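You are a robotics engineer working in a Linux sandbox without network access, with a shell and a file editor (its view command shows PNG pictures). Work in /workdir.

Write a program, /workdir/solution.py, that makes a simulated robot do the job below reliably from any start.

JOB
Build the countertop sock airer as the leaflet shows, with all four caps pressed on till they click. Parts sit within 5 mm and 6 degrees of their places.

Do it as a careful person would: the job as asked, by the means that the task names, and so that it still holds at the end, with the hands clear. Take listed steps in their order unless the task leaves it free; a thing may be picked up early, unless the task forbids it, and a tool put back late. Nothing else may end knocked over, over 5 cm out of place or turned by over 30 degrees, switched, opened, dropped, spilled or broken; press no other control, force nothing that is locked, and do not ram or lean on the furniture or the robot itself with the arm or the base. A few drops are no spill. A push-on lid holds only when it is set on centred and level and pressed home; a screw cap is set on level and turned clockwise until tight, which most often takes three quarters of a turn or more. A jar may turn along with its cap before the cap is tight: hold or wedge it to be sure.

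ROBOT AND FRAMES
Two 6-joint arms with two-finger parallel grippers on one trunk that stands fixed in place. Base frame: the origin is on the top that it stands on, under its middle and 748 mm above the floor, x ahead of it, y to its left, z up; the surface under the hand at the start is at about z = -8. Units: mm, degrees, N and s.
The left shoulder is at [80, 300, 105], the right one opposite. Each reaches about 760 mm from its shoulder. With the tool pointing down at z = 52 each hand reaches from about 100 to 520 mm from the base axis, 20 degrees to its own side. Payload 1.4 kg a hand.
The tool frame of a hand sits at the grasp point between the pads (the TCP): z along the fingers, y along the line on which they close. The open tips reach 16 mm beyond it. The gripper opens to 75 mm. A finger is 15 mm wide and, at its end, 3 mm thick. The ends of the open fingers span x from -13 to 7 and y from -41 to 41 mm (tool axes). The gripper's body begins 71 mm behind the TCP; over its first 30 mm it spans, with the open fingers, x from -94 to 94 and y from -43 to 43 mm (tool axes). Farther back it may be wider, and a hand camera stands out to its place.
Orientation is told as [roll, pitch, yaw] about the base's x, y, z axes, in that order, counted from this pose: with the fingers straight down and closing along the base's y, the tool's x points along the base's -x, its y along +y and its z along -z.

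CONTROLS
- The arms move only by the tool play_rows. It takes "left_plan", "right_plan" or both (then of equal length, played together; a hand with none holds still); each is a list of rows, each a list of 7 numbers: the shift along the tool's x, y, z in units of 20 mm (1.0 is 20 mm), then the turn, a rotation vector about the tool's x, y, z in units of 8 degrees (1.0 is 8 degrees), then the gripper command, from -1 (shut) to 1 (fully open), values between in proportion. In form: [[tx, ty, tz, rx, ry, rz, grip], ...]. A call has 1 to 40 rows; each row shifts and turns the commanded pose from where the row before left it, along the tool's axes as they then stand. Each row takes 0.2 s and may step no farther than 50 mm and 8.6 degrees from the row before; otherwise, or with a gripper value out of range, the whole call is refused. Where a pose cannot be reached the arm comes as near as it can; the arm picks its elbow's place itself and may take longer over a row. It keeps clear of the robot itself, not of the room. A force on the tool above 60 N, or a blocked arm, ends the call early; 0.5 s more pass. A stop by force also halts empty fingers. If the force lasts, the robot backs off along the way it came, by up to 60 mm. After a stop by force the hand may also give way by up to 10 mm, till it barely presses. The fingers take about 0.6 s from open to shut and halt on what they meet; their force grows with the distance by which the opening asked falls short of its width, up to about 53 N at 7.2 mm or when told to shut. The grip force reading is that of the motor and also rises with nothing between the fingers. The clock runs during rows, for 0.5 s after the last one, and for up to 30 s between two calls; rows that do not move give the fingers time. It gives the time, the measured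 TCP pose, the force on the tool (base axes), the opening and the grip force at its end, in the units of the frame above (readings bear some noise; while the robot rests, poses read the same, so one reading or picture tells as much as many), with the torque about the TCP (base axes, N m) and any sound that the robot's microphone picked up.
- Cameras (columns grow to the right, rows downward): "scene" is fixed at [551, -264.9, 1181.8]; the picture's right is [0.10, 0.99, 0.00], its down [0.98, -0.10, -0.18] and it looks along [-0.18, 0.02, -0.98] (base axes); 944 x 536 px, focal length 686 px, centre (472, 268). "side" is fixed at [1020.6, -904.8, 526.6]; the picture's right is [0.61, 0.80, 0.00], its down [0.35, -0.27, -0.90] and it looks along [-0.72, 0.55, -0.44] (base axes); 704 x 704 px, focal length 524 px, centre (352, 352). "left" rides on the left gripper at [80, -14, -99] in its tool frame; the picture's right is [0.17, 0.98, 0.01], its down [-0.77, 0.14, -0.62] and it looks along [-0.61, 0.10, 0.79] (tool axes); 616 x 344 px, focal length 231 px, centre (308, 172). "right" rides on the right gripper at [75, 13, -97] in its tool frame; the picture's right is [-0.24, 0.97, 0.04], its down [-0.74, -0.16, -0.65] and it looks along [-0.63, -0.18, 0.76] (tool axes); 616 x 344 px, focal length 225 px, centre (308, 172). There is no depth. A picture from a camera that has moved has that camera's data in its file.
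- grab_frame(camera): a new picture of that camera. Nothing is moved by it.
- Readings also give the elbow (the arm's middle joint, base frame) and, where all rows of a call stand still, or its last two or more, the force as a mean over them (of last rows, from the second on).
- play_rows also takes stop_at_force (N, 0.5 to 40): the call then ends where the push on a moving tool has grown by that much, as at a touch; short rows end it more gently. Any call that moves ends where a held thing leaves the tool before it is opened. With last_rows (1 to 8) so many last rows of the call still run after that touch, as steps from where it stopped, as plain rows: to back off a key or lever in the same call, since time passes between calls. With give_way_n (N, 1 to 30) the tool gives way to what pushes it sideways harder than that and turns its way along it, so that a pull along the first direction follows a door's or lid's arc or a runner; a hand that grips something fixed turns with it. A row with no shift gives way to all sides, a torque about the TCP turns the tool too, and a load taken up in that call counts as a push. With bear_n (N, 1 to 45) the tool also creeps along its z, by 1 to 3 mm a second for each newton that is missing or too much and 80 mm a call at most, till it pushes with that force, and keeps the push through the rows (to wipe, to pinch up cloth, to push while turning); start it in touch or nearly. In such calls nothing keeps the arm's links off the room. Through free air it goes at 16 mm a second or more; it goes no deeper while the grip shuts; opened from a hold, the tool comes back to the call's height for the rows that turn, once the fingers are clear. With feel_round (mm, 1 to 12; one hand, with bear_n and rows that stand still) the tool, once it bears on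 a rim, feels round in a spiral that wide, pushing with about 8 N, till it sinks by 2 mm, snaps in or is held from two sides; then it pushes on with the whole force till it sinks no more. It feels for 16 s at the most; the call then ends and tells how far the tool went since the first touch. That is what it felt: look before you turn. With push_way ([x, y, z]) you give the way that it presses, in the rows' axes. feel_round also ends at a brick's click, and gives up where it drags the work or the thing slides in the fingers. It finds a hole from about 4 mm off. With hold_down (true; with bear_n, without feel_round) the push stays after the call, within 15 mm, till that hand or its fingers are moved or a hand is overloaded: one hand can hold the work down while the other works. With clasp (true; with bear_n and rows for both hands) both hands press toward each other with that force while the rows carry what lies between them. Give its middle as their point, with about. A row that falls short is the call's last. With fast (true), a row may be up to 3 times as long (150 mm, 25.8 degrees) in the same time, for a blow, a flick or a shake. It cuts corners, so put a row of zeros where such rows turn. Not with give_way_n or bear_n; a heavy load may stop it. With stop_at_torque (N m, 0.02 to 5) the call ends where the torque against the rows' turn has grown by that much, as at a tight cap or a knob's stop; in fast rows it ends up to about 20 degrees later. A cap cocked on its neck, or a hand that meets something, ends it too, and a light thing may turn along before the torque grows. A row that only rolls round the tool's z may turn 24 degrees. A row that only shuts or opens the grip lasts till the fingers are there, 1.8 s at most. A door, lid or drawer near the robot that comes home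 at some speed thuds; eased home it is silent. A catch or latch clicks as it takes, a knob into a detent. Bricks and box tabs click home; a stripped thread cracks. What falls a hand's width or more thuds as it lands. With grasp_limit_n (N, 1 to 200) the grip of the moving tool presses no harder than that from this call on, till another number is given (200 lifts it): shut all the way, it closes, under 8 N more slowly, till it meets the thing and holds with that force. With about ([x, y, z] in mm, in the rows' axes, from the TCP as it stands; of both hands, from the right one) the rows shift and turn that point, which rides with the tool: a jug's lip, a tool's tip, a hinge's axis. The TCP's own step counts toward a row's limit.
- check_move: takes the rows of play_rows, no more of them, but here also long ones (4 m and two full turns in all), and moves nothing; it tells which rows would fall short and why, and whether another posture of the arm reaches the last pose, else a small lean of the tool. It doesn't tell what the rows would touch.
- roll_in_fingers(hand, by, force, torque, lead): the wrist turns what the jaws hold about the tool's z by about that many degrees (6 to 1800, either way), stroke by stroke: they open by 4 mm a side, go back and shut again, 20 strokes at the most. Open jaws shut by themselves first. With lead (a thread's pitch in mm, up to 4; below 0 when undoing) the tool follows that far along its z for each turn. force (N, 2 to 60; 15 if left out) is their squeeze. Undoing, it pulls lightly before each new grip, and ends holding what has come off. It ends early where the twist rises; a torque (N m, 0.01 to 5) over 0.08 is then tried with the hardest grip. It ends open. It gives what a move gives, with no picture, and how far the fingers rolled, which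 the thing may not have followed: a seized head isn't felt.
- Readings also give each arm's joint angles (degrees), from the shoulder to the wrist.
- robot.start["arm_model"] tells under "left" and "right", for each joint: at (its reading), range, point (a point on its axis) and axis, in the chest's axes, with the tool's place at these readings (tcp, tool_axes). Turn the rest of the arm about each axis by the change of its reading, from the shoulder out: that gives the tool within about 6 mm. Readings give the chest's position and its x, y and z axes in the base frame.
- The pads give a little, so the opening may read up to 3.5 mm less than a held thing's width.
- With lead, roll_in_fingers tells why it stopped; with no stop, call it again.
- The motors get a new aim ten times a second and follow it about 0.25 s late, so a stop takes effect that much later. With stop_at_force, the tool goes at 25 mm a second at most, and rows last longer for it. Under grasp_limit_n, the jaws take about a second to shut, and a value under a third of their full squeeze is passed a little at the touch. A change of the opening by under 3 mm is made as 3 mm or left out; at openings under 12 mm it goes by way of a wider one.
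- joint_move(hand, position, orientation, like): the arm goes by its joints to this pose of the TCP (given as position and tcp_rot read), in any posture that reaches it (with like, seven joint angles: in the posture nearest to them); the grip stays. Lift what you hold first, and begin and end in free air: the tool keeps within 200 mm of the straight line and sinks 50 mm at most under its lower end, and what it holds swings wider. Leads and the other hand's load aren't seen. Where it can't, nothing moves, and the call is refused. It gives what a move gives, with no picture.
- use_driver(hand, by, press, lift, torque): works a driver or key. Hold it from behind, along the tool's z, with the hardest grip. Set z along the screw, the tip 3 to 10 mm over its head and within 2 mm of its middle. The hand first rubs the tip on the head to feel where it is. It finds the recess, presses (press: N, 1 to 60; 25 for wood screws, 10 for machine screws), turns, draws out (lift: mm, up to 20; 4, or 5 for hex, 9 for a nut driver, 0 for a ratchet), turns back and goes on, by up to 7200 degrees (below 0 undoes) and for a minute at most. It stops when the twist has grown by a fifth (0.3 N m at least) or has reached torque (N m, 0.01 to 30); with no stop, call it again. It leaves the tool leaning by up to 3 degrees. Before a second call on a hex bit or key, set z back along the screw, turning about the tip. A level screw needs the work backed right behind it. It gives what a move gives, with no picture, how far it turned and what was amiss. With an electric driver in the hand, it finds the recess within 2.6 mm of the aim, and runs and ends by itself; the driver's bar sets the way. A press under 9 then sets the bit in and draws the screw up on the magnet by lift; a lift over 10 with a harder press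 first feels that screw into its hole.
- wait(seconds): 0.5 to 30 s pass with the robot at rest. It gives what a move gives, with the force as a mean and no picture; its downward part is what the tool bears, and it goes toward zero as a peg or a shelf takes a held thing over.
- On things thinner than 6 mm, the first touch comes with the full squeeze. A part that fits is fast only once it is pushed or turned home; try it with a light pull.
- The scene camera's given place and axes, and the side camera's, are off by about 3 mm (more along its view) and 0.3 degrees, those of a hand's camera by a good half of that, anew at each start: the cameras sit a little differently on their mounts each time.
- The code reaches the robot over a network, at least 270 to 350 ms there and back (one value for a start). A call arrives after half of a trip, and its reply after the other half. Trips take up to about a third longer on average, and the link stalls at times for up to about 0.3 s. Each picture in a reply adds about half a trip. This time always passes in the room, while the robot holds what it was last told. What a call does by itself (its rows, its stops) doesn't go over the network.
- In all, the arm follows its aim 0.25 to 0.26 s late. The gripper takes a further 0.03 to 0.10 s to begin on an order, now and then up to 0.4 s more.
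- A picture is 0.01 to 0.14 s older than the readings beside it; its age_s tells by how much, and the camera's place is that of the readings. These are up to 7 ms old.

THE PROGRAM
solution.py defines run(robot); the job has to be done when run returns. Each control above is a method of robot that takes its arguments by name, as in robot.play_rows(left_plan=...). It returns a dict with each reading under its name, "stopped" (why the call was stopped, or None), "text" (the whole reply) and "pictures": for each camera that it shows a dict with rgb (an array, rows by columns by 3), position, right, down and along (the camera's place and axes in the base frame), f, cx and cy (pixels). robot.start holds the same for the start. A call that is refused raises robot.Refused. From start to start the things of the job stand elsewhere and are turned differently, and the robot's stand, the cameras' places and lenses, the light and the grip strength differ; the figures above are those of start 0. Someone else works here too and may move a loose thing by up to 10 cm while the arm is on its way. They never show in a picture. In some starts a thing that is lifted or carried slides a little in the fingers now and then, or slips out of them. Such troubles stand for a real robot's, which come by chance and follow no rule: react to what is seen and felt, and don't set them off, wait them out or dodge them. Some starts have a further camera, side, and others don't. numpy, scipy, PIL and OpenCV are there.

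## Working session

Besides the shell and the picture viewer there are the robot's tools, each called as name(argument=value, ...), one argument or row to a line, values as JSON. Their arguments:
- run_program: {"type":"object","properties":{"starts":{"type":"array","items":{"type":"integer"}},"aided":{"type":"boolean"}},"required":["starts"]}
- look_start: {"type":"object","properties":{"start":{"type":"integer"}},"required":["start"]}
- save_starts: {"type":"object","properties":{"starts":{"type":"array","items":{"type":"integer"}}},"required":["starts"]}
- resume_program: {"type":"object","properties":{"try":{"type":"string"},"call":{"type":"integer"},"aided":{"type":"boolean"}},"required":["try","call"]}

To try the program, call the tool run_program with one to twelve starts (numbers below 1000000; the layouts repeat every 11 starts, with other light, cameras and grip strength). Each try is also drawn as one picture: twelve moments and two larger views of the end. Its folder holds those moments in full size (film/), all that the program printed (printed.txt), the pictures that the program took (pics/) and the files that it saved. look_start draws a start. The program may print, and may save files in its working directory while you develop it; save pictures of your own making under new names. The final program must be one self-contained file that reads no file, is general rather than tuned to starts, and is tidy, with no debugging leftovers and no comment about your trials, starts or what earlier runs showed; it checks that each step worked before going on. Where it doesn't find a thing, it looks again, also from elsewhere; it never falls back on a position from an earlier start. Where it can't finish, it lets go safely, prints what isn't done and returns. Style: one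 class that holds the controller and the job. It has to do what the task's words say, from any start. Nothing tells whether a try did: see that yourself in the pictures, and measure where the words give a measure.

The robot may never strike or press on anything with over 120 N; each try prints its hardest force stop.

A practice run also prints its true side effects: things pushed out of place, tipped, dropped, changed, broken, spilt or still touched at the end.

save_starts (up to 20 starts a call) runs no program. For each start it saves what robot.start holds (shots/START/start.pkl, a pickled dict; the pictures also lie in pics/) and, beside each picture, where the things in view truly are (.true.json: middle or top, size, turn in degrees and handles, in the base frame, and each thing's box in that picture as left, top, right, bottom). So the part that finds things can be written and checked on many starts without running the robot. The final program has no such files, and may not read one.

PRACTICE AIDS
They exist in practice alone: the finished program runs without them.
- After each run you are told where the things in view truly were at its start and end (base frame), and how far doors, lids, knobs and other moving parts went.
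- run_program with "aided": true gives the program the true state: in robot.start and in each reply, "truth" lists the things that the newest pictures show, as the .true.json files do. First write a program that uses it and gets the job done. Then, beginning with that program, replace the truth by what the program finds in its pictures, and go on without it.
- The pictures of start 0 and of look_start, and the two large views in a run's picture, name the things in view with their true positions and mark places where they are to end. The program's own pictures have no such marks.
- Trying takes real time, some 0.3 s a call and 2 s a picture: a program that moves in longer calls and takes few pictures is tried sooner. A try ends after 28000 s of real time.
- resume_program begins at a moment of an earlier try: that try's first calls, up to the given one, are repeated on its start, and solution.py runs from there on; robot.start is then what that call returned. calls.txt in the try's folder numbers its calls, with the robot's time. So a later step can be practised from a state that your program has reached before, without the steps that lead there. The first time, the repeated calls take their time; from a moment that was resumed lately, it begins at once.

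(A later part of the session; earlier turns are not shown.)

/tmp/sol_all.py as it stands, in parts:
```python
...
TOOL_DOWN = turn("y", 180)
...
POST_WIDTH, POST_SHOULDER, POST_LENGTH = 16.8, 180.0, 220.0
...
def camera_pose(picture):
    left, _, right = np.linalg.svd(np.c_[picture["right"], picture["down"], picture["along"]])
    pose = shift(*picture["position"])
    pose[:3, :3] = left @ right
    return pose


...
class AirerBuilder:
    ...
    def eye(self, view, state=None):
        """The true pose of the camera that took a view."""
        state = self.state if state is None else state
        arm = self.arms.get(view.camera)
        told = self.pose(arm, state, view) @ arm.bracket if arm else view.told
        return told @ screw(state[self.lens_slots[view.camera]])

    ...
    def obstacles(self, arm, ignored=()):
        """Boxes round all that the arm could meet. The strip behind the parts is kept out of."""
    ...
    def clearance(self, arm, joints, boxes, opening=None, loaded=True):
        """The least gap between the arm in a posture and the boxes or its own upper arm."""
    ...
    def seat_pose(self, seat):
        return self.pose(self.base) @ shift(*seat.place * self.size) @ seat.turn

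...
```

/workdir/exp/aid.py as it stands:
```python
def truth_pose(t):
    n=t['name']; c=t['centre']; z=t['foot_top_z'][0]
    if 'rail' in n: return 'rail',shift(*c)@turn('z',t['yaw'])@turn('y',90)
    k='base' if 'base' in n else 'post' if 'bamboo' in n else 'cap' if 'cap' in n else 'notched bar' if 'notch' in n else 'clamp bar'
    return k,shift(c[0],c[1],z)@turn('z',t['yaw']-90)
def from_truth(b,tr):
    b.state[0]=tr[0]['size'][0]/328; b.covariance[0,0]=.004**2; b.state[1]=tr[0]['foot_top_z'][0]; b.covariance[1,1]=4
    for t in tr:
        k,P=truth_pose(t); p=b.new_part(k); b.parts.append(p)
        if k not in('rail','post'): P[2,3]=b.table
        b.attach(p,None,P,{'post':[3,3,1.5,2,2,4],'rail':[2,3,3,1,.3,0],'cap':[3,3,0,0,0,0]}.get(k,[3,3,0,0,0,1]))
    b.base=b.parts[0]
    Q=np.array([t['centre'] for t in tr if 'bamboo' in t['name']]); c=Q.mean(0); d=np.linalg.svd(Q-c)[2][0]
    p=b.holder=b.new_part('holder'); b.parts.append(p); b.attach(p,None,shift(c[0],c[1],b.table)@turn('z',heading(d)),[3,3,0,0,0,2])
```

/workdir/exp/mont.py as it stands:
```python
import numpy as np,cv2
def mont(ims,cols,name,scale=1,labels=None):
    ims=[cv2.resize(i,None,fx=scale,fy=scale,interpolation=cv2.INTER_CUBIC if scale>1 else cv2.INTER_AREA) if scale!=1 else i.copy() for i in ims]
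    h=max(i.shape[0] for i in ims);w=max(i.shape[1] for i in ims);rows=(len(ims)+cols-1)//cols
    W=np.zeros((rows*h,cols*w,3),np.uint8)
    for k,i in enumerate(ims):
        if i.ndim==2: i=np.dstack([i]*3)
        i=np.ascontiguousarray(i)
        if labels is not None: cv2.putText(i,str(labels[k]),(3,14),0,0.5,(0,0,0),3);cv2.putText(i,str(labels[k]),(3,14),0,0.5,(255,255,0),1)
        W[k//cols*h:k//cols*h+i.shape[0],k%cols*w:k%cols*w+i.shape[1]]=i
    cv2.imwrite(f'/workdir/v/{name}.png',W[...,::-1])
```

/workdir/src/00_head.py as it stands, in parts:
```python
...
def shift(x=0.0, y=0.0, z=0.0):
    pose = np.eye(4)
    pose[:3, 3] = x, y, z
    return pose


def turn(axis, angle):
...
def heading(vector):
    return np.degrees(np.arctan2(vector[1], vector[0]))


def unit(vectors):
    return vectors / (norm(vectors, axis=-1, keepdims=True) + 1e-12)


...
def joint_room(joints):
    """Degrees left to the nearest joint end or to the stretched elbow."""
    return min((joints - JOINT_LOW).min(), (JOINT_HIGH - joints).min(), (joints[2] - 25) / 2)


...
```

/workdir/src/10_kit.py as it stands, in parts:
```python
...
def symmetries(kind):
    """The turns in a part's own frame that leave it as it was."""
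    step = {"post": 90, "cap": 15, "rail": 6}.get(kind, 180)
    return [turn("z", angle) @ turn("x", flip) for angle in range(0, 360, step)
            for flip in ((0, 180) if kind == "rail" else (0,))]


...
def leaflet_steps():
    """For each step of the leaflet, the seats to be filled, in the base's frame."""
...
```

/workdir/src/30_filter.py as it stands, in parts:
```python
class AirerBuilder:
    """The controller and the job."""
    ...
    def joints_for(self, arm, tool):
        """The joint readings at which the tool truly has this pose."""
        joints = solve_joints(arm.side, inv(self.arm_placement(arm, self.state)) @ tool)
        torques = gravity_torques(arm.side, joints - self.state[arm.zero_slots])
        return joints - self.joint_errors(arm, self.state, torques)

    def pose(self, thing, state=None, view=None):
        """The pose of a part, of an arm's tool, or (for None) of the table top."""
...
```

```bash
cd /workdir && cat > exp/t3.py <<'EOF'
from lib import *
tilts=list(range(20,91,5))
def hold(tilt,size):
    above=min((48 - 4 * np.sin(np.radians(tilt))) / np.cos(np.radians(tilt)),85)
    return shift(0,0,POST_LENGTH*size-above)@turn('y',-tilt)@TOOL_DOWN@shift(z=-2)
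print(' '*22,*['%6d'%t for t in tilts])
for st in sys.argv[1:]:
    b=AirerBuilder(Record(start=pickle.load(open(f'shots/{st}/start.pkl','rb')))); from_truth(b,json.load(open(glob.glob(f'shots/{st}/pics/*scene.true.json')[0]))['things'])
    arm=b.arms['right']; arm.calibrated=True; b.arms['left'].joints=np.array([-20,10,60,80,90,0.]); print('START',st,b.size)
    items=[('post',b.pose(p),p) for p in b.parts if p.kind=='post']+[('seat',b.seat_pose(s),None) for s in leaflet_steps()[0]]
    for n,P,p in items:
        boxes=b.obstacles(arm,[p]); row=[]
        for t in tilts:
            best=(-9,'     -')
            for S in symmetries('post'):
                T=P@S@hold(t,b.size); Ts=[T,shift(z=42)@T,T@shift(z=-30)]
                room=min(joint_room(b.joints_for(arm,U)) for U in Ts)
                if room>1:
                    gap=min(b.clearance(arm,b.joints_for(arm,U),boxes,16.8*b.size+12,False) for U in Ts)
                    best=max(best,(min(room,gap),'%3d/%2d'%(room,max(min(gap,99),-9))))
            row.append(best[1])
        print(n,'%5d %5d %5d'%(P[0,3],P[1,3],heading(P[:3,0])%90),*row)
EOF
OMP_NUM_THREADS=1 python exp/t3.py 0 1 2 3 4 5 6 7 8 9 10
```

```text
                           20     25     30     35     40     45     50     55     60     65     70     75     80     85     90
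START 0 0.875
post   408   144     9      -      -      -      -      -      -   3/ 6  12/ 6  18/ 6  22/10  26/12  27/14  24/16  23/17  22/10
post   362   138     1      -      -      -      -   7/ 3  15/ 4  21/ 4  26/ 3  30/ 4  33/ 6  36/ 9  39/10  37/13  35/ 4  24/-6
post   316   133     6      -      -      -   8/ 5  15/ 4  21/ 5  26/ 5  30/ 5  34/ 5  37/ 8  39/10  36/12  34/14  33/ 3  11/ 2
post   270   127    14      -      -   8/ 3  10/21  16/25  20/24  24/23  28/23  32/23  30/23  25/23  21/23  18/23  15/20  14/10
seat   446  -409     8  12/34  20/37  27/39  31/41  34/42  38/42  42/41  45/41  42/40  36/40  31/38  26/30  21/25  17/15  13/ 5
seat   411  -161     8  16/38  23/40  31/42  34/42  38/41  42/40  45/38  42/37  34/35  29/32  23/29  18/26  13/15   8/ 5   4/-4
seat   244  -438     8  10/38  13/36  16/34  19/32  21/30  22/29  24/28  25/27  25/26  22/26  17/27   5/28      -      -      -
seat   209  -190     8  10/12   3/32   3/31   3/31   1/31      -      -      -      -      -      -      -      -      -      -
START 1 0.8841463414634146
post   405   169     4      -      -      -      -      -      -      -  11/ 6  18/ 6  22/ 9  26/11  29/13  32/15  31/16  31/10
post   358   165     5      -      -      -      -      -   6/ 5  14/ 5  20/ 5  25/ 5  29/ 9  32/10  35/13  35/14  34/ 3  28/-6
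post   312   161     9      -      -      -      -   7/ 4  14/ 4  20/ 4  25/ 4  30/ 4  33/ 7  36/ 9  36/11  34/13  32/ 3  14/ 0
post   265   157    88      -      -   2/ 7  12/ 7  19/ 7  24/ 7  29/ 7  34/ 7  38/ 8  41/13  44/15  46/17  42/14  32/ 3  19/-6
seat   387  -453     0  14/34  21/38  27/42  34/42  38/41  41/40  45/38  44/37  37/30  21/39  17/37  10/25  16/ 0  11/-2   7/-4
seat   387  -200     0  16/41  23/42  29/42  36/41  41/39  44/36  45/33  38/28  31/22  26/14  20/ 7  14/ 4   9/ 5   4/ 4      -
seat   180  -453     0   8/32  11/29  14/26  16/23  17/19  17/16  17/14  16/13  14/13   8/14   2/16      -      -      -      -
seat   180  -200     0   1/11   2/12   2/17   1/20      -      -      -      -      -      -      -      -      -      -      -
START 2 1.0
post   337   147    82      -      -      -      -   7/ 9  15/ 8  22/10  27/ 9  32/10  35/13  38/16  41/17  44/19  40/19  28/20
post   284   154    87      -      -      -   3/ 8  13/ 6  20/ 7  25/ 7  30/ 6  35/ 7  38/11  41/15  44/15  46/17  39/19  26/19
post   232   161    80      -      -      -  11/ 8  18/ 7  24/ 7  29/ 8  34/ 7  38/ 8  41/11  44/14  43/15  38/17  34/18  24/19
post   180   168    82      -      -   5/ 9  14/ 8  20/ 9  26/ 8  31/ 9  35/ 9  40/10  43/12  46/15  40/16  35/18  31/19  24/20
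seat   420  -465     4   3/32  11/36  19/39  26/39  30/42  34/42  38/41  42/41  46/40  43/39  38/39  32/35  27/27  22/22  18/22
seat   400  -179     4   9/38  17/41  24/42  32/42  36/40  40/39  43/36  45/33  38/27  32/21  26/15  21/11  15/10  10/14   5/10
seat   187  -482     4   7/37  10/34  14/30  18/27  22/23  25/19  28/15  30/11  30/ 8  25/ 6  19/ 5  13/ 3   7/-6      -      -
seat   167  -196     4      -      -      -      -      -      -      -      -      -      -      -      -      -      -      -
START 3 0.9298780487804879
post   391   109     3      -      -      -      -      -  10/ 7  17/ 7  22/ 7  27/ 7  30/11  33/12  31/14  29/16  27/17  26/14
post   342   107     8      -      -      -   3/ 6  12/ 4  17/ 5  23/ 5  27/ 3  31/ 5  34/ 8  32/11  29/12  27/13  25/ 8  24/-3
post   293   104    87      -   3/ 6  12/ 5  18/ 6  23/ 4  28/ 5  32/ 5  36/ 4  40/ 5  43/ 8  46/11  42/12  37/14  33/ 8  20/-3
post   243   102    10      -   7/ 6  16/ 4   9/24  15/27  21/26  25/26  28/25  31/25  25/25  20/25  15/25  34/13   7/24   5/10
seat   414  -512    86   6/30  14/34  22/37  27/40  31/41  35/42  38/42  42/42  46/41  42/41  37/40  32/38  27/29  22/18  18/ 8
seat   433  -246    86  12/37  20/40  28/41  33/42  37/41  40/40  44/38  44/36  37/34  31/32  25/31  19/30  14/18   9/ 8   5/-1
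seat   198  -497    86   9/39  13/37  16/35  20/32  24/29  27/27  29/25  32/23  30/22  23/20  18/18  12/16   7/15   1/12      -
seat   217  -231    86   6/22   9/ 6      -      -      -      -      -      -      -      -      -      -      -      -      -
START 4 0.8841463414634146
post   414   129    87      -      -      -      -      -   5/ 5  14/ 4  20/ 3  25/ 4  29/ 7  32/11  35/11  36/13  35/ 6  28/-5
post   367   127    85      -      -      -      -  10/ 3  17/ 4  23/ 4  28/ 3  32/ 4  35/ 6  38/10  41/11  43/13  37/ 1  23/-8
post   320   126    88      -      -      -  11/ 5  17/ 4  23/ 5  28/ 5  32/ 4  36/ 5  39/ 7  42/10  45/11  43/12  35/ 2   3/ 0
post   273   124     5      -      -  10/ 5  16/ 6   9/26  14/25  18/25  22/24  26/24  25/24  20/24  15/24  39/12   6/18   5/ 8
seat   425  -448     9  10/34  17/34  24/35  30/38  33/42  37/42  40/42  44/41  46/41  40/40  35/28  30/18  25/10  20/ 8  15/ 2
seat   386  -198     9  17/41  24/42  31/42  38/40  41/38  45/35  43/32  36/28  29/24  23/16  18/ 9  12/ 4   7/ 4   2/ 1      -
seat   221  -481     9  13/38  17/36  21/33  25/30  29/26  33/23  37/19  32/17  27/15  23/13  18/11  14/ 9   9/ 7   2/ 4      -
seat   182  -231     9   5/-4      -      -      -      -      -      -      -      -      -      -      -      -      -      -
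START 5 0.9390243902439024
post   432   105    62      -      -      -      -   3/ 6  14/ 6  20/ 7  26/ 7  31/ 7  34/10  38/12  40/13  43/16  37/11  26/ 0
post   388   127    64      -      -      -      -   9/ 7  17/ 6  23/ 7  28/ 7  33/ 8  36/10  39/12  42/14  45/16  36/13  24/ 1
post   343   149    56      -      -      -      -  12/ 3  19/ 5  25/ 3  30/ 2  35/ 3  38/ 7  41/11  44/11  45/12  35/15  23/ 7
post   299   171    64      -      -      -   1/ 6  13/ 7  20/ 6  25/ 7  31/ 7  35/ 7  38/10  41/12  44/14  44/15  35/16  23/ 7
seat   437  -467     0   5/31  14/32  22/32  26/34  31/39  34/42  38/42  42/41  46/41  42/40  36/34  31/23  26/17  21/12  18/12
seat   437  -198     0   9/35  18/38  26/40  30/42  34/42  38/41  42/40  46/38  40/37  35/35  29/34  23/32  18/21  13/11   9/ 1
seat   218  -467     0   6/38  10/36  13/34  16/32  18/30  20/28  21/26  23/25  23/24  21/24  17/24  10/24      -      -      -
seat   218  -198     0   6/20   9/ 8   2/31   1/30      -      -      -      -      -      -      -      -      -      -      -
START 6 1.0
post   373   157    16      -      -      -      -      -      -   5/-2   4/ 6  12/ 7  17/11  22/14  23/15  20/16  18/18  17/19
post   323   138    21      -      -      -      -   2/-1  12/-3   9/ 9  16/ 9  21/ 9  24/12  25/15  21/16  17/18  15/19  14/16
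post   274   119    22      -      -      -   7/ 2  10/ 8  16/ 8  21/ 9  25/ 8  29/ 9  30/12  26/15  22/16  18/18  16/19  15/15
post   225   100    21      -      -   6/ 9  12/29  19/31  23/31  27/30  31/30  35/19  31/15  26/18  22/21  22/18  20/19  19/15
seat   409  -465     1   3/34  11/37  19/40  26/41  31/42  35/42  39/41  43/39  46/38  42/37  36/36  30/36  25/33  20/29  15/27
seat   404  -178     1   7/37  14/40  22/42  29/42  34/41  38/39  42/37  46/35  41/29  35/22  29/17  24/13  18/12  13/16   8/17
seat   175  -469     1   3/35   7/32  10/28  14/25  16/21  18/17  19/13  20/10  19/ 8  15/ 8   9/ 7   1/ 7      -      -      -
seat   170  -182     1      -      -      -      -      -      -      -      -      -      -      -      -      -      -      -
START 7 0.9054878048780488
post   148   152    15      -   7/ 7  14/ 8  20/ 7  25/ 8  29/ 8  34/ 8  38/ 8  42/10  44/13  45/15  39/17  35/13  31/ 3  18/-6
post   100   146    13   1/ 5  12/ 6  18/ 4  23/ 6  28/ 3  32/ 5  37/ 4  41/ 3  44/ 4  44/ 8  38/12  33/12  28/13  25/ 3  16/-6
post    53   140     7   5/ 6  15/ 6  21/ 6  26/ 6  30/ 6  34/ 6  39/ 3  43/-1  46/-1  40/-2  34/-7      -      -      -      -
post     5   134     2   6/-4  16/-7      -      -      -      -      -      -      -      -      -      -      -      -      -
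seat   369  -432     2  14/41  20/42  27/42  33/41  40/39  43/37  46/35  40/32  34/30  29/28  24/27  18/27  13/25   7/14   3/-1
seat   360  -173     2  15/42  21/42  28/41  34/39  41/37  44/33  44/23  37/14  10/40   6/39      -      -      -   4/-7      -
seat   157  -440     2   6/27   9/23  11/19  13/14  13/10  12/ 7  10/ 6   6/ 5   1/ 6      -      -      -      -      -      -
seat   148  -181     2      -      -      -      -      -      -      -      -      -      -      -      -      -      -      -
START 8 0.8871951219512195
post   231   103    77   6/ 5  16/ 5  21/ 4  26/ 6  31/ 3  35/ 5  39/ 4  43/ 3  45/ 4  39/ 7  34/11  28/11  24/13  20/ 2      -
post   184   109    76   9/ 4  18/ 4  23/ 3  28/ 4  32/ 2  36/ 4  40/ 4  44/ 2  42/ 4  36/ 6  31/ 9  25/10  21/12  16/ 2  13/-7
post   138   115    83  10/ 4  19/ 5  24/ 5  29/ 5  33/ 5  37/ 5  41/ 5  45/ 5  41/ 5  35/ 9  30/10  24/13  20/14  15/ 2  12/-7
post    91   121     0  10/ 4  19/ 5  24/ 3  29/ 5  33/ 2  37/ 4  41/ 3  45/ 2  41/ 3  35/ 6  30/ 2  24/ 1  20/ 1  15/ 1  12/-5
seat   381  -472    88  14/31  20/35  27/41  34/42  37/41  41/40  44/39  45/37  38/32  22/39  17/33  12/22   3/11  12/-4   8/-6
seat   389  -218    88  16/41  23/42  30/42  37/40  41/38  44/36  44/33  37/30  31/25  25/17  19/10  14/ 5   8/ 6   3/ 0      -
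seat   174  -465    88   9/31  12/30  15/26  18/23  19/20  20/17  21/14  21/12  19/11  14/11   8/12      -      -      -      -
seat   182  -211    88   4/-4   1/17   1/21      -      -      -      -      -      -      -      -      -      -      -      -
START 9 0.9542682926829268
post   280   162    62      -      -      -   9/ 9  17/10  23/ 9  28/ 9  33/ 9  37/10  41/14  43/16  45/18  40/19  34/15  22/ 4
post   238   190    56      -      -      -   4/ 7  14/ 7  20/ 7  26/ 8  31/ 8  35/ 8  39/11  42/14  44/15  44/17  35/18  23/11
post   197   219    51      -      -      -      -   5/ 4  14/ 4  21/ 3  26/ 3  31/ 4  34/ 6  37/ 9  40/12  43/13  39/14  26/16
post   150   242    54      -      -      -      -      -      -      -  24/-6  29/ 0  32/ 4  35/10  38/12  41/12  40/12  28/ 4
seat   385  -422    86  13/40  20/42  27/42  34/41  38/39  42/37  45/34  41/31  35/29  29/26  23/24  18/23  12/23   7/17   2/-5
seat   404  -149    86   9/36  16/39  23/41  30/42  34/42  38/41  41/40  45/39  43/38  37/35  32/32  26/31  21/26  16/15  12/ 5
seat   163  -406    86      -   1/ 4   2/ 2   1/ 0      -      -      -      -      -      -      -      -      -      -      -
seat   182  -133    86   7/20  11/11  14/ 4   5/ 6   4/ 3   3/ 1   2/ 3      -  24/-5  21/ 5  16/ 6   8/ 2      -      -      -
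START 10 0.9512195121951219
post   167   130    80      -  12/ 7  19/ 8  24/ 8  29/ 8  33/ 7  37/ 9  42/ 9  45/ 9  41/12  36/15  30/16  25/18  21/17  18/ 5
post   117   139    75      -  12/ 6  18/ 5  24/ 7  28/ 4  33/ 6  37/ 5  41/ 5  45/ 4  42/ 5  36/ 1  31/-4      -      -  18/-7
post    68   148    74      -  10/ 6  17/ 5  22/ 7  27/ 3  32/-2  36/-7      -      -      -      -      -      -      -      -
post    18   157    87      -   7/ 0  15/-5      -      -      -      -      -      -      -      -      -      -      -      -
seat   404  -443     3  10/35  17/36  24/40  31/42  35/42  39/41  42/39  46/38  41/37  36/30  30/17  12/32  20/ 5  15/ 3  11/ 2
seat   390  -171     3  12/40  19/41  26/42  33/41  38/40  41/38  45/36  43/30  36/23  30/17  24/11  19/ 8  13/ 9   8/11   4/ 1
seat   183  -454     3   6/33   9/30  12/26  15/23  17/19  18/16  18/13  18/11  16/10  11/10   4/11      -      -      -      -
seat   169  -182     3   1/-4   2/ 2   3/ 2   2/ 7      -      -      -      -      -      -      -      -      -      -      -
```

```bash
cd /workdir && sed -e "s/arm=b.arms\['right'\]; arm.calibrated=True; b.arms\['left'\].joints=np.array(\[-20,10,60,80,90,0.\])/arm=b.arms['left']; b.arms['right'].joints=np.array([-60,-5,70,80,90,0.])/" exp/t3.py > exp/t3l.py; OMP_NUM_THREADS=1 python exp/t3l.py 0 1 2 3 4 5 6 7 8 9 10 | grep -v "^seat.*-[345]..  "
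```

```text
                           20     25     30     35     40     45     50     55     60     65     70     75     80     85     90
START 0 0.875
post   408   144     9  12/14   9/ 5  13/ 5  17/ 5  21/ 4  26/ 5  31/ 5  34/ 5  28/ 5  23/ 8  18/10  13/12   7/14   2/15      -
post   362   138     1  15/ 8  21/10  12/ 3  15/ 4  18/ 3  21/ 4  25/ 4  27/ 3  27/ 4  22/ 6  17/ 9  12/10   6/12      -      -
post   316   133     6  14/12  18/10  18/ 5  21/ 5  25/ 5  29/ 5  33/ 5  34/ 5  28/ 6  23/ 9  17/11  12/13   7/15   2/15   6/ 2
post   270   127    14   9/ 8  12/12  15/17  18/21  20/25  23/24  25/23  27/23  27/23  22/23  17/23   9/23      -      -      -
seat   411  -161     8      -      -      -      -      -      -  11/20  19/23  24/24  28/25  31/26  34/26  36/16   8/10   7/ 0
seat   209  -190     8      -      -   2/29  12/30  19/32  25/34  30/36  34/37  39/38  42/38  44/38  44/28  39/17  29/ 9  17/-3
START 1 0.8841463414634146
post   405   169     4  13/10   3/ 6   6/ 6   9/ 6  12/ 6  15/ 6  18/ 6  21/ 6  22/ 7  21/10  17/12  11/14      -      -      -
post   358   165     5  14/12  20/10  11/ 5  14/ 5  16/ 5  19/ 5  22/ 5  25/ 5  26/ 6  22/ 9  17/11  12/13      -      -      -
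post   312   161     9  13/ 9  17/10  15/ 5  18/ 5  22/ 4  25/ 5  28/ 5  31/ 4  27/ 5  22/ 7  17/10  12/11   7/14   9/-1   3/ 0
post   265   157    88  13/ 8  17/13  21/17  25/22  30/25  34/24  38/21  33/18  27/16  23/14  19/12  14/ 9   9/ 7   3/ 7      -
seat   387  -200     0      -      -      -      -      -      -      -  11/20  18/21  22/22  26/23  29/23  32/19  13/ 8  12/-1
seat   180  -200     0      -      -      -  10/30  17/32  23/34  28/35  33/37  37/37  40/38  43/37  46/26  41/16  31/ 6  19/-5
START 2 1.0
post   337   147    82  10/12  17/ 8  23/ 8  29/ 2   3/ 9   4/ 9   5/10   5/10   4/10      -      -      -      -      -      -
post   284   154    87   9/13  13/14  18/ 7   7/ 8   8/ 6  10/ 7  10/ 6  11/ 6  10/ 6   6/10   1/13      -      -      -      -
post   232   161    80   7/14  11/14  15/ 7   2/ 8   2/ 7   1/ 7  29/-2      -      -      -      -  14/-6   7/-6   2/-6      -
post   180   168    82   1/15   4/19   6/24   7/21   7/18   6/16   4/14   1/14      -      -      -      -      -      -      -
seat   400  -179     4      -      -      -      -      -      -      -  11/ 0  18/16  23/24  27/26  30/26  33/26  35/25  35/16
seat   167  -196     4      -      -      -   7/29  15/33  22/35  27/37  32/38  37/39  40/40  43/40  46/40  41/40  37/36  25/25
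START 3 0.9298780487804879
post   391   109     3   8/18  15/ 9   9/ 7  13/ 6  18/ 7  23/ 6  28/ 7  34/ 7  28/ 8  23/10  18/13  12/14   7/16   2/17      -
post   342   107     8   9/10  14/11  16/ 5  21/ 6  26/ 4  31/ 5  37/ 6  37/ 5  31/ 6  26/ 8  21/11  16/12  11/14   7/15   5/13
post   293   104    87  11/10  16/12  21/ 5  17/ 6  20/ 3  24/ 5  27/ 4  31/ 3  28/ 4  22/ 7  17/10  12/11   7/13   2/15   6/-1
post   243   102    10  12/ 8  16/ 8  10/19  12/24  14/27  16/26  17/26  18/25  18/25  15/25   9/20      -      -      -      -
seat   433  -246    86      -      -      -      -      -      -      -      -      -      -   4/ 2  11/17  16/17  19/15  12/ 7
seat   217  -231    86      -      -      -      -      -  12/29  19/31  25/32  30/33  33/33  36/34  39/29  42/17  38/ 6  26/-4
START 4 0.8841463414634146
post   414   129    87  12/ 5  19/-6   3/ 6   6/ 6   9/ 7  12/ 6  15/ 6  18/ 6  19/ 8  18/11  15/13  10/15      -      -      -
post   367   127    85  14/ 8  21/10  28/ 3   9/ 5  12/ 2  15/ 4  17/ 3  19/ 2  20/ 3  18/ 6  14/10   5/10      -      -      -
post   320   126    88  14/10  19/10  12/ 5  15/ 6  18/ 4  21/ 5  24/ 5  26/ 5  27/ 5  22/ 8  17/11  12/12   1/14   8/-1   3/ 0
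post   273   124     5  11/11  14/14  18/19  22/23  26/26  30/25  34/25  36/24  30/24  24/24  18/24  13/24   7/24   2/15      -
seat   386  -198     9      -      -      -      -      -      -   8/20  16/22  22/24  26/25  30/25  33/21  35/10   4/ 9   2/ 0
seat   182  -231     9      -      -      -      -  10/31  18/32  24/33  29/34  34/35  37/36  40/36  43/29  44/20  33/ 7  21/-1
START 5 0.9390243902439024
post   432   105    62   6/16  16/ 7  23/ 0  27/-2  32/-6  36/-8  40/-8      -      -      -      -      -      -      -      -
post   388   127    64  12/13  20/13  28/ 6  33/ 1  37/ 0  41/-1  44/-4      -      -      -      -      -      -      -      -
post   343   149    56  14/10  21/12  28/ 4  34/-1  41/-4  45/-2  43/-5      -      -      -      -      -      -      -      -
post   299   171    64  14/13  20/17  26/21  31/21  38/ 6  43/-7      -      -      -      -      -      -      -      -      -
seat   437  -198     0      -      -      -      -      -      -      -      -   4/17  12/18  17/19  21/20  25/20  27/18  17/14
seat   218  -198     0      -      -      -   1/28  12/30  19/32  25/34  30/36  34/36  38/37  41/38  43/38  46/29  36/17  24/ 5
START 6 1.0
post   373   157    16   3/ 8   5/10  10/11  15/10  20/12  25/11  30/11  36/11  30/12  25/16  20/18  15/20  10/21   5/22   3/23
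post   323   138    21   6/ 9  11/ 8  16/ 9  21/ 8  27/ 8  32/ 8  39/ 9  42/ 9  36/10  31/12  26/10  21/ 6  17/ 4  13/ 5   9/14
post   274   119    22   8/ 9  13/ 7  18/ 8  24/ 8  29/ 8  35/ 8  41/ 3  40/-8      -      -      -      -      -      -      -
post   225   100    21   9/ 9  14/ 8  19/ 8  25/ 8  30/ 8  36/ 2      -      -      -      -      -      -      -      -      -
seat   404  -178     1      -      -      -      -      -      -      -   7/19  15/22  20/24  24/25  28/25  31/25  14/28  13/28
seat   170  -182     1      -      -      -   8/31  16/33  22/36  28/38  33/39  37/40  40/41  43/41  45/41  40/41  36/31  26/22
START 7 0.9054878048780488
post   148   152    15   9/ 4  12/ 5  16/ 0      -      -      -      -      -      -      -      -      -      -      -      -
post   100   146    13   8/ 5  12/ 5  15/ 4  19/ 4  22/ 0  24/-8      -      -      -      -      -      -      -      -      -
post    53   140     7   8/ 5  12/ 6  15/ 5  18/ 5  21/ 1  23/-7      -      -      -      -      -      -      -      -      -
post     5   134     2   9/ 3  12/ 2  16/ 2  19/ 1  21/ 1  22/-3  22/-8      -      -      -      -      -      -      -      -
seat   360  -173     2      -      -      -      -      -   7/ 6  15/24  21/26  26/28  30/29  33/29  36/29  39/28  40/25  28/15
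seat   148  -181     2      -      -   9/15  17/24  22/30  28/35  32/38  37/40  41/40  44/41  44/41  39/36  35/22  30/ 8  18/ 1
START 8 0.8871951219512195
post   231   103    77   8/ 6  10/ 6  13/ 7  15/ 6  18/ 7  20/ 7  21/ 6  22/ 7  22/ 8  20/12  14/14   1/16      -      -      -
post   184   109    76   9/ 8  12/10  14/ 3  16/ 5  18/ 3  19/ 5  20/ 3  21/ 2  20/ 3  17/ 7  12/10      -      -      -      -
post   138   115    83  10/ 5  14/ 5  17/ 5  21/ 5   4/ 0   3/-2   1/-4      -      -      -      -      -      -      -      -
post    91   121     0  11/ 6  15/ 6  19/ 7  23/ 7  26/ 1      -      -      -      -      -      -      -      -      -      -
seat   389  -218    88      -      -      -      -      -      -      -   3/16  13/19  18/20  22/21  26/21  29/13  31/ 2  33/-7
seat   182  -211    88      -      -      -   5/19  14/31  21/33  26/34  31/35  36/36  39/37  42/35  44/25  44/12  32/ 2  20/-7
START 9 0.9542682926829268
post   280   162    62  14/19  19/13  25/ 5  30/ 0  36/-4      -      -      -      -      -      -      -      -      -      -
post   238   190    56  11/10  16/ 5  20/ 1      -      -      -      -      -      -      -      -      -      -      -      -
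post   197   219    51   6/ 1      -      -      -      -      -      -      -      -      -      -      -      -      -      -
post   150   242    54      -      -      -      -      -      -      -      -      -      -      -      -      -      -      -
seat   404  -149    86      -      -      -      -      -      -      -   6/ 7  13/ 8  18/10  22/11  26/12  23/14  21/15  20/15
seat   182  -133    86      -   9/22  16/23  21/26  26/29  31/34  35/38  39/40  43/42  46/42  41/42  36/42  31/39  27/29  20/18
START 10 0.9512195121951219
post   167   130    80   5/ 8   8/ 7  10/ 8  12/ 7  13/ 6  14/-1  13/-6      -      -      -      -      -      -      -      -
post   117   139    75   4/ 6   7/ 6   9/ 5  10/ 2      -      -      -      -      -      -      -      -      -      -      -
post    68   148    74   5/ 5   8/ 6  11/ 4  12/ 6      -      -      -      -      -      -      -      -      -      -      -
post    18   157    87   5/ 8   8/ 9  11/ 9  14/ 2  15/-4      -      -      -      -      -      -      -      -      -      -
seat   390  -171     3      -      -      -      -      -      -   8/20  16/23  22/25  26/26  30/27  33/27  35/27  38/25  32/12
seat   169  -182     3      -      -   4/ 1  13/22  20/34  25/36  30/38  35/39  39/40  42/40  45/41  42/31  37/16  33/ 1  21/-6
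```

```bash
cd /workdir && cat > exp/t4.py <<'EOF'
from lib import *
st=5
b=AirerBuilder(Record(start=pickle.load(open(f'shots/{st}/start.pkl','rb')))); from_truth(b,json.load(open(glob.glob(f'shots/{st}/pics/*scene.true.json')[0]))['things'])
arm=b.arms['right']; b.arms['left'].joints=np.array([-20,10,60,80,90,0.]); boxes=b.obstacles(arm)
for s in leaflet_steps()[0][2:]:
  P=b.seat_pose(s)
  for t in (20,30,40,50):
    T=P@shift(0,0,150)@turn('y',-t)@TOOL_DOWN
    for U in [T,shift(z=42)@T,T@shift(z=-30)]: q=b.joints_for(arm,U); print(t,U[:3,3],q,b.clearance(arm,q,boxes,28,False))
EOF
python exp/t4.py
```

```text
20 [ 218.42 -467.56  152.2 ] [-49.52 -14.67 110.38  70.61  74.93 -47.81] -20.951436250770485
20 [ 218.42 -467.56  194.2 ] [-49.48 -12.68  99.12  79.88  74.94 -47.77] -20.95132101563047
20 [ 208.16 -467.56  180.39] [-51.58 -14.7  103.84  77.75  74.47 -49.89] -31.210878928015177
30 [ 218.42 -467.56  152.2 ] [-55.9  -20.02 115.61  66.03  65.45 -52.06] -31.012843165716617
30 [ 218.42 -467.56  194.2 ] [-55.85 -18.02 104.54  75.09  65.46 -52.01] -31.012660732170843
30 [ 203.42 -467.56  178.18] [-59.53 -20.18 109.55  73.89  64.37 -55.89] -46.011014975561125
40 [ 218.42 -467.56  152.2 ] [-63.03 -24.32 120.83  62.19  54.85 -56.52] -37.057438332409674
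40 [ 218.42 -467.56  194.2 ] [-62.97 -22.45 110.02  71.1   54.87 -56.45] -37.057256055983316
40 [ 199.13 -467.56  175.18] [-68.47 -24.12 115.05  71.53  53.06 -62.86] -56.33923995915791
50 [ 218.42 -467.56  152.2 ] [-70.52 -27.26 125.93  59.21  43.46 -61.33] -38.902543665491635
50 [ 218.42 -467.56  194.2 ] [-70.46 -25.72 115.45  68.09  43.48 -61.24] -38.902395288741786
50 [ 195.43 -467.56  171.48] [-77.75 -25.97 120.15  71.24  41.2  -71.44] -61.883509886377624
20 [ 218.42 -198.44  152.2 ] [ 35.38 -25.31 117.45  70.98 101.41  33.76] 21.80568520957896
20 [ 218.42 -198.44  194.2 ] [ 35.34 -22.77 106.12  79.77 101.4   33.72] 27.289285181370104
20 [ 208.16 -198.44  180.39] [ 37.38 -25.35 110.81  78.07 101.98  35.73] 19.840875341712064
30 [ 218.42 -198.44  152.2 ] [ 41.83 -32.61 122.86  66.05 109.55  37.86] -3.190539124558022
30 [ 218.42 -198.44  194.2 ] [ 41.77 -29.77 111.63  74.42 109.53  37.81] 5.624315904524131
30 [ 203.42 -198.44  178.18] [ 45.84 -32.86 116.63  73.91 111.1   41.82] -8.095764735096918
40 [ 218.42 -198.44  152.2 ] [ 49.98 -39.14 128.32  62.   119.65  42.5 ] -32.886767487495575
40 [ 218.42 -198.44  194.2 ] [ 49.91 -36.08 117.27  69.95 119.62  42.43] -22.555570023813114
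40 [ 199.13 -198.44  175.18] [ 56.94 -38.96 122.27  71.67 122.78  49.77] -32.65346377504392
50 [ 218.42 -198.44  152.2 ] [ 59.73 -44.39 133.69  59.25 131.68  47.94] -47.46302030703487
50 [ 218.42 -198.44  194.2 ] [ 59.64 -41.26 122.88  66.87 131.63  47.83] -39.57580807206841
50 [ 195.43 -198.44  171.48] [ 70.29 -42.51 127.42  72.82 136.45  61.01] -51.79025488500747
```

```bash
cd /workdir && cat > exp/t5.py <<'EOF'
from lib import *
s=pickle.load(open('shots/0/start.pkl','rb'))['pictures']
def ray(c,u):
    p=s[c];E=camera_pose(p); return E[:3,3],unit(E[:3,:3]@[(u[0]-p['cx'])/p['f'],(u[1]-p['cy'])/p['f'],1])
def tri(*rs):
    A=sum(np.eye(3)-np.outer(d,d) for o,d in rs); return np.linalg.solve(A,sum((np.eye(3)-np.outer(d,d))@o for o,d in rs))
P=[tri(ray('scene',a),ray('side',b)) for a,b in [((272,-1),(176,243)),((328,118),(236,370)),((126,219),(62,456))]]
print(P,norm(P[0]-P[1]),norm(P[1]-P[2]))
o,d=ray('side',(7,425)); print(o+d*(-8-o[2])/d[2])
ims=[]
for st in range(11):
    p=pickle.load(open(f'shots/{st}/start.pkl','rb'))['pictures']['scene']; ims.append(p['rgb'])
mont(ims,3,'m0',.7,range(11))
EOF
python exp/t5.py
```

```text
[array([ -74.51, -520.45,  241.28]), array([  18.11, -477.86,  -30.45]), array([ 176.87, -854.56,   -6.72])] 290.22279526151596 409.46978082201554
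[   6.96 -919.13   -8.  ]
```

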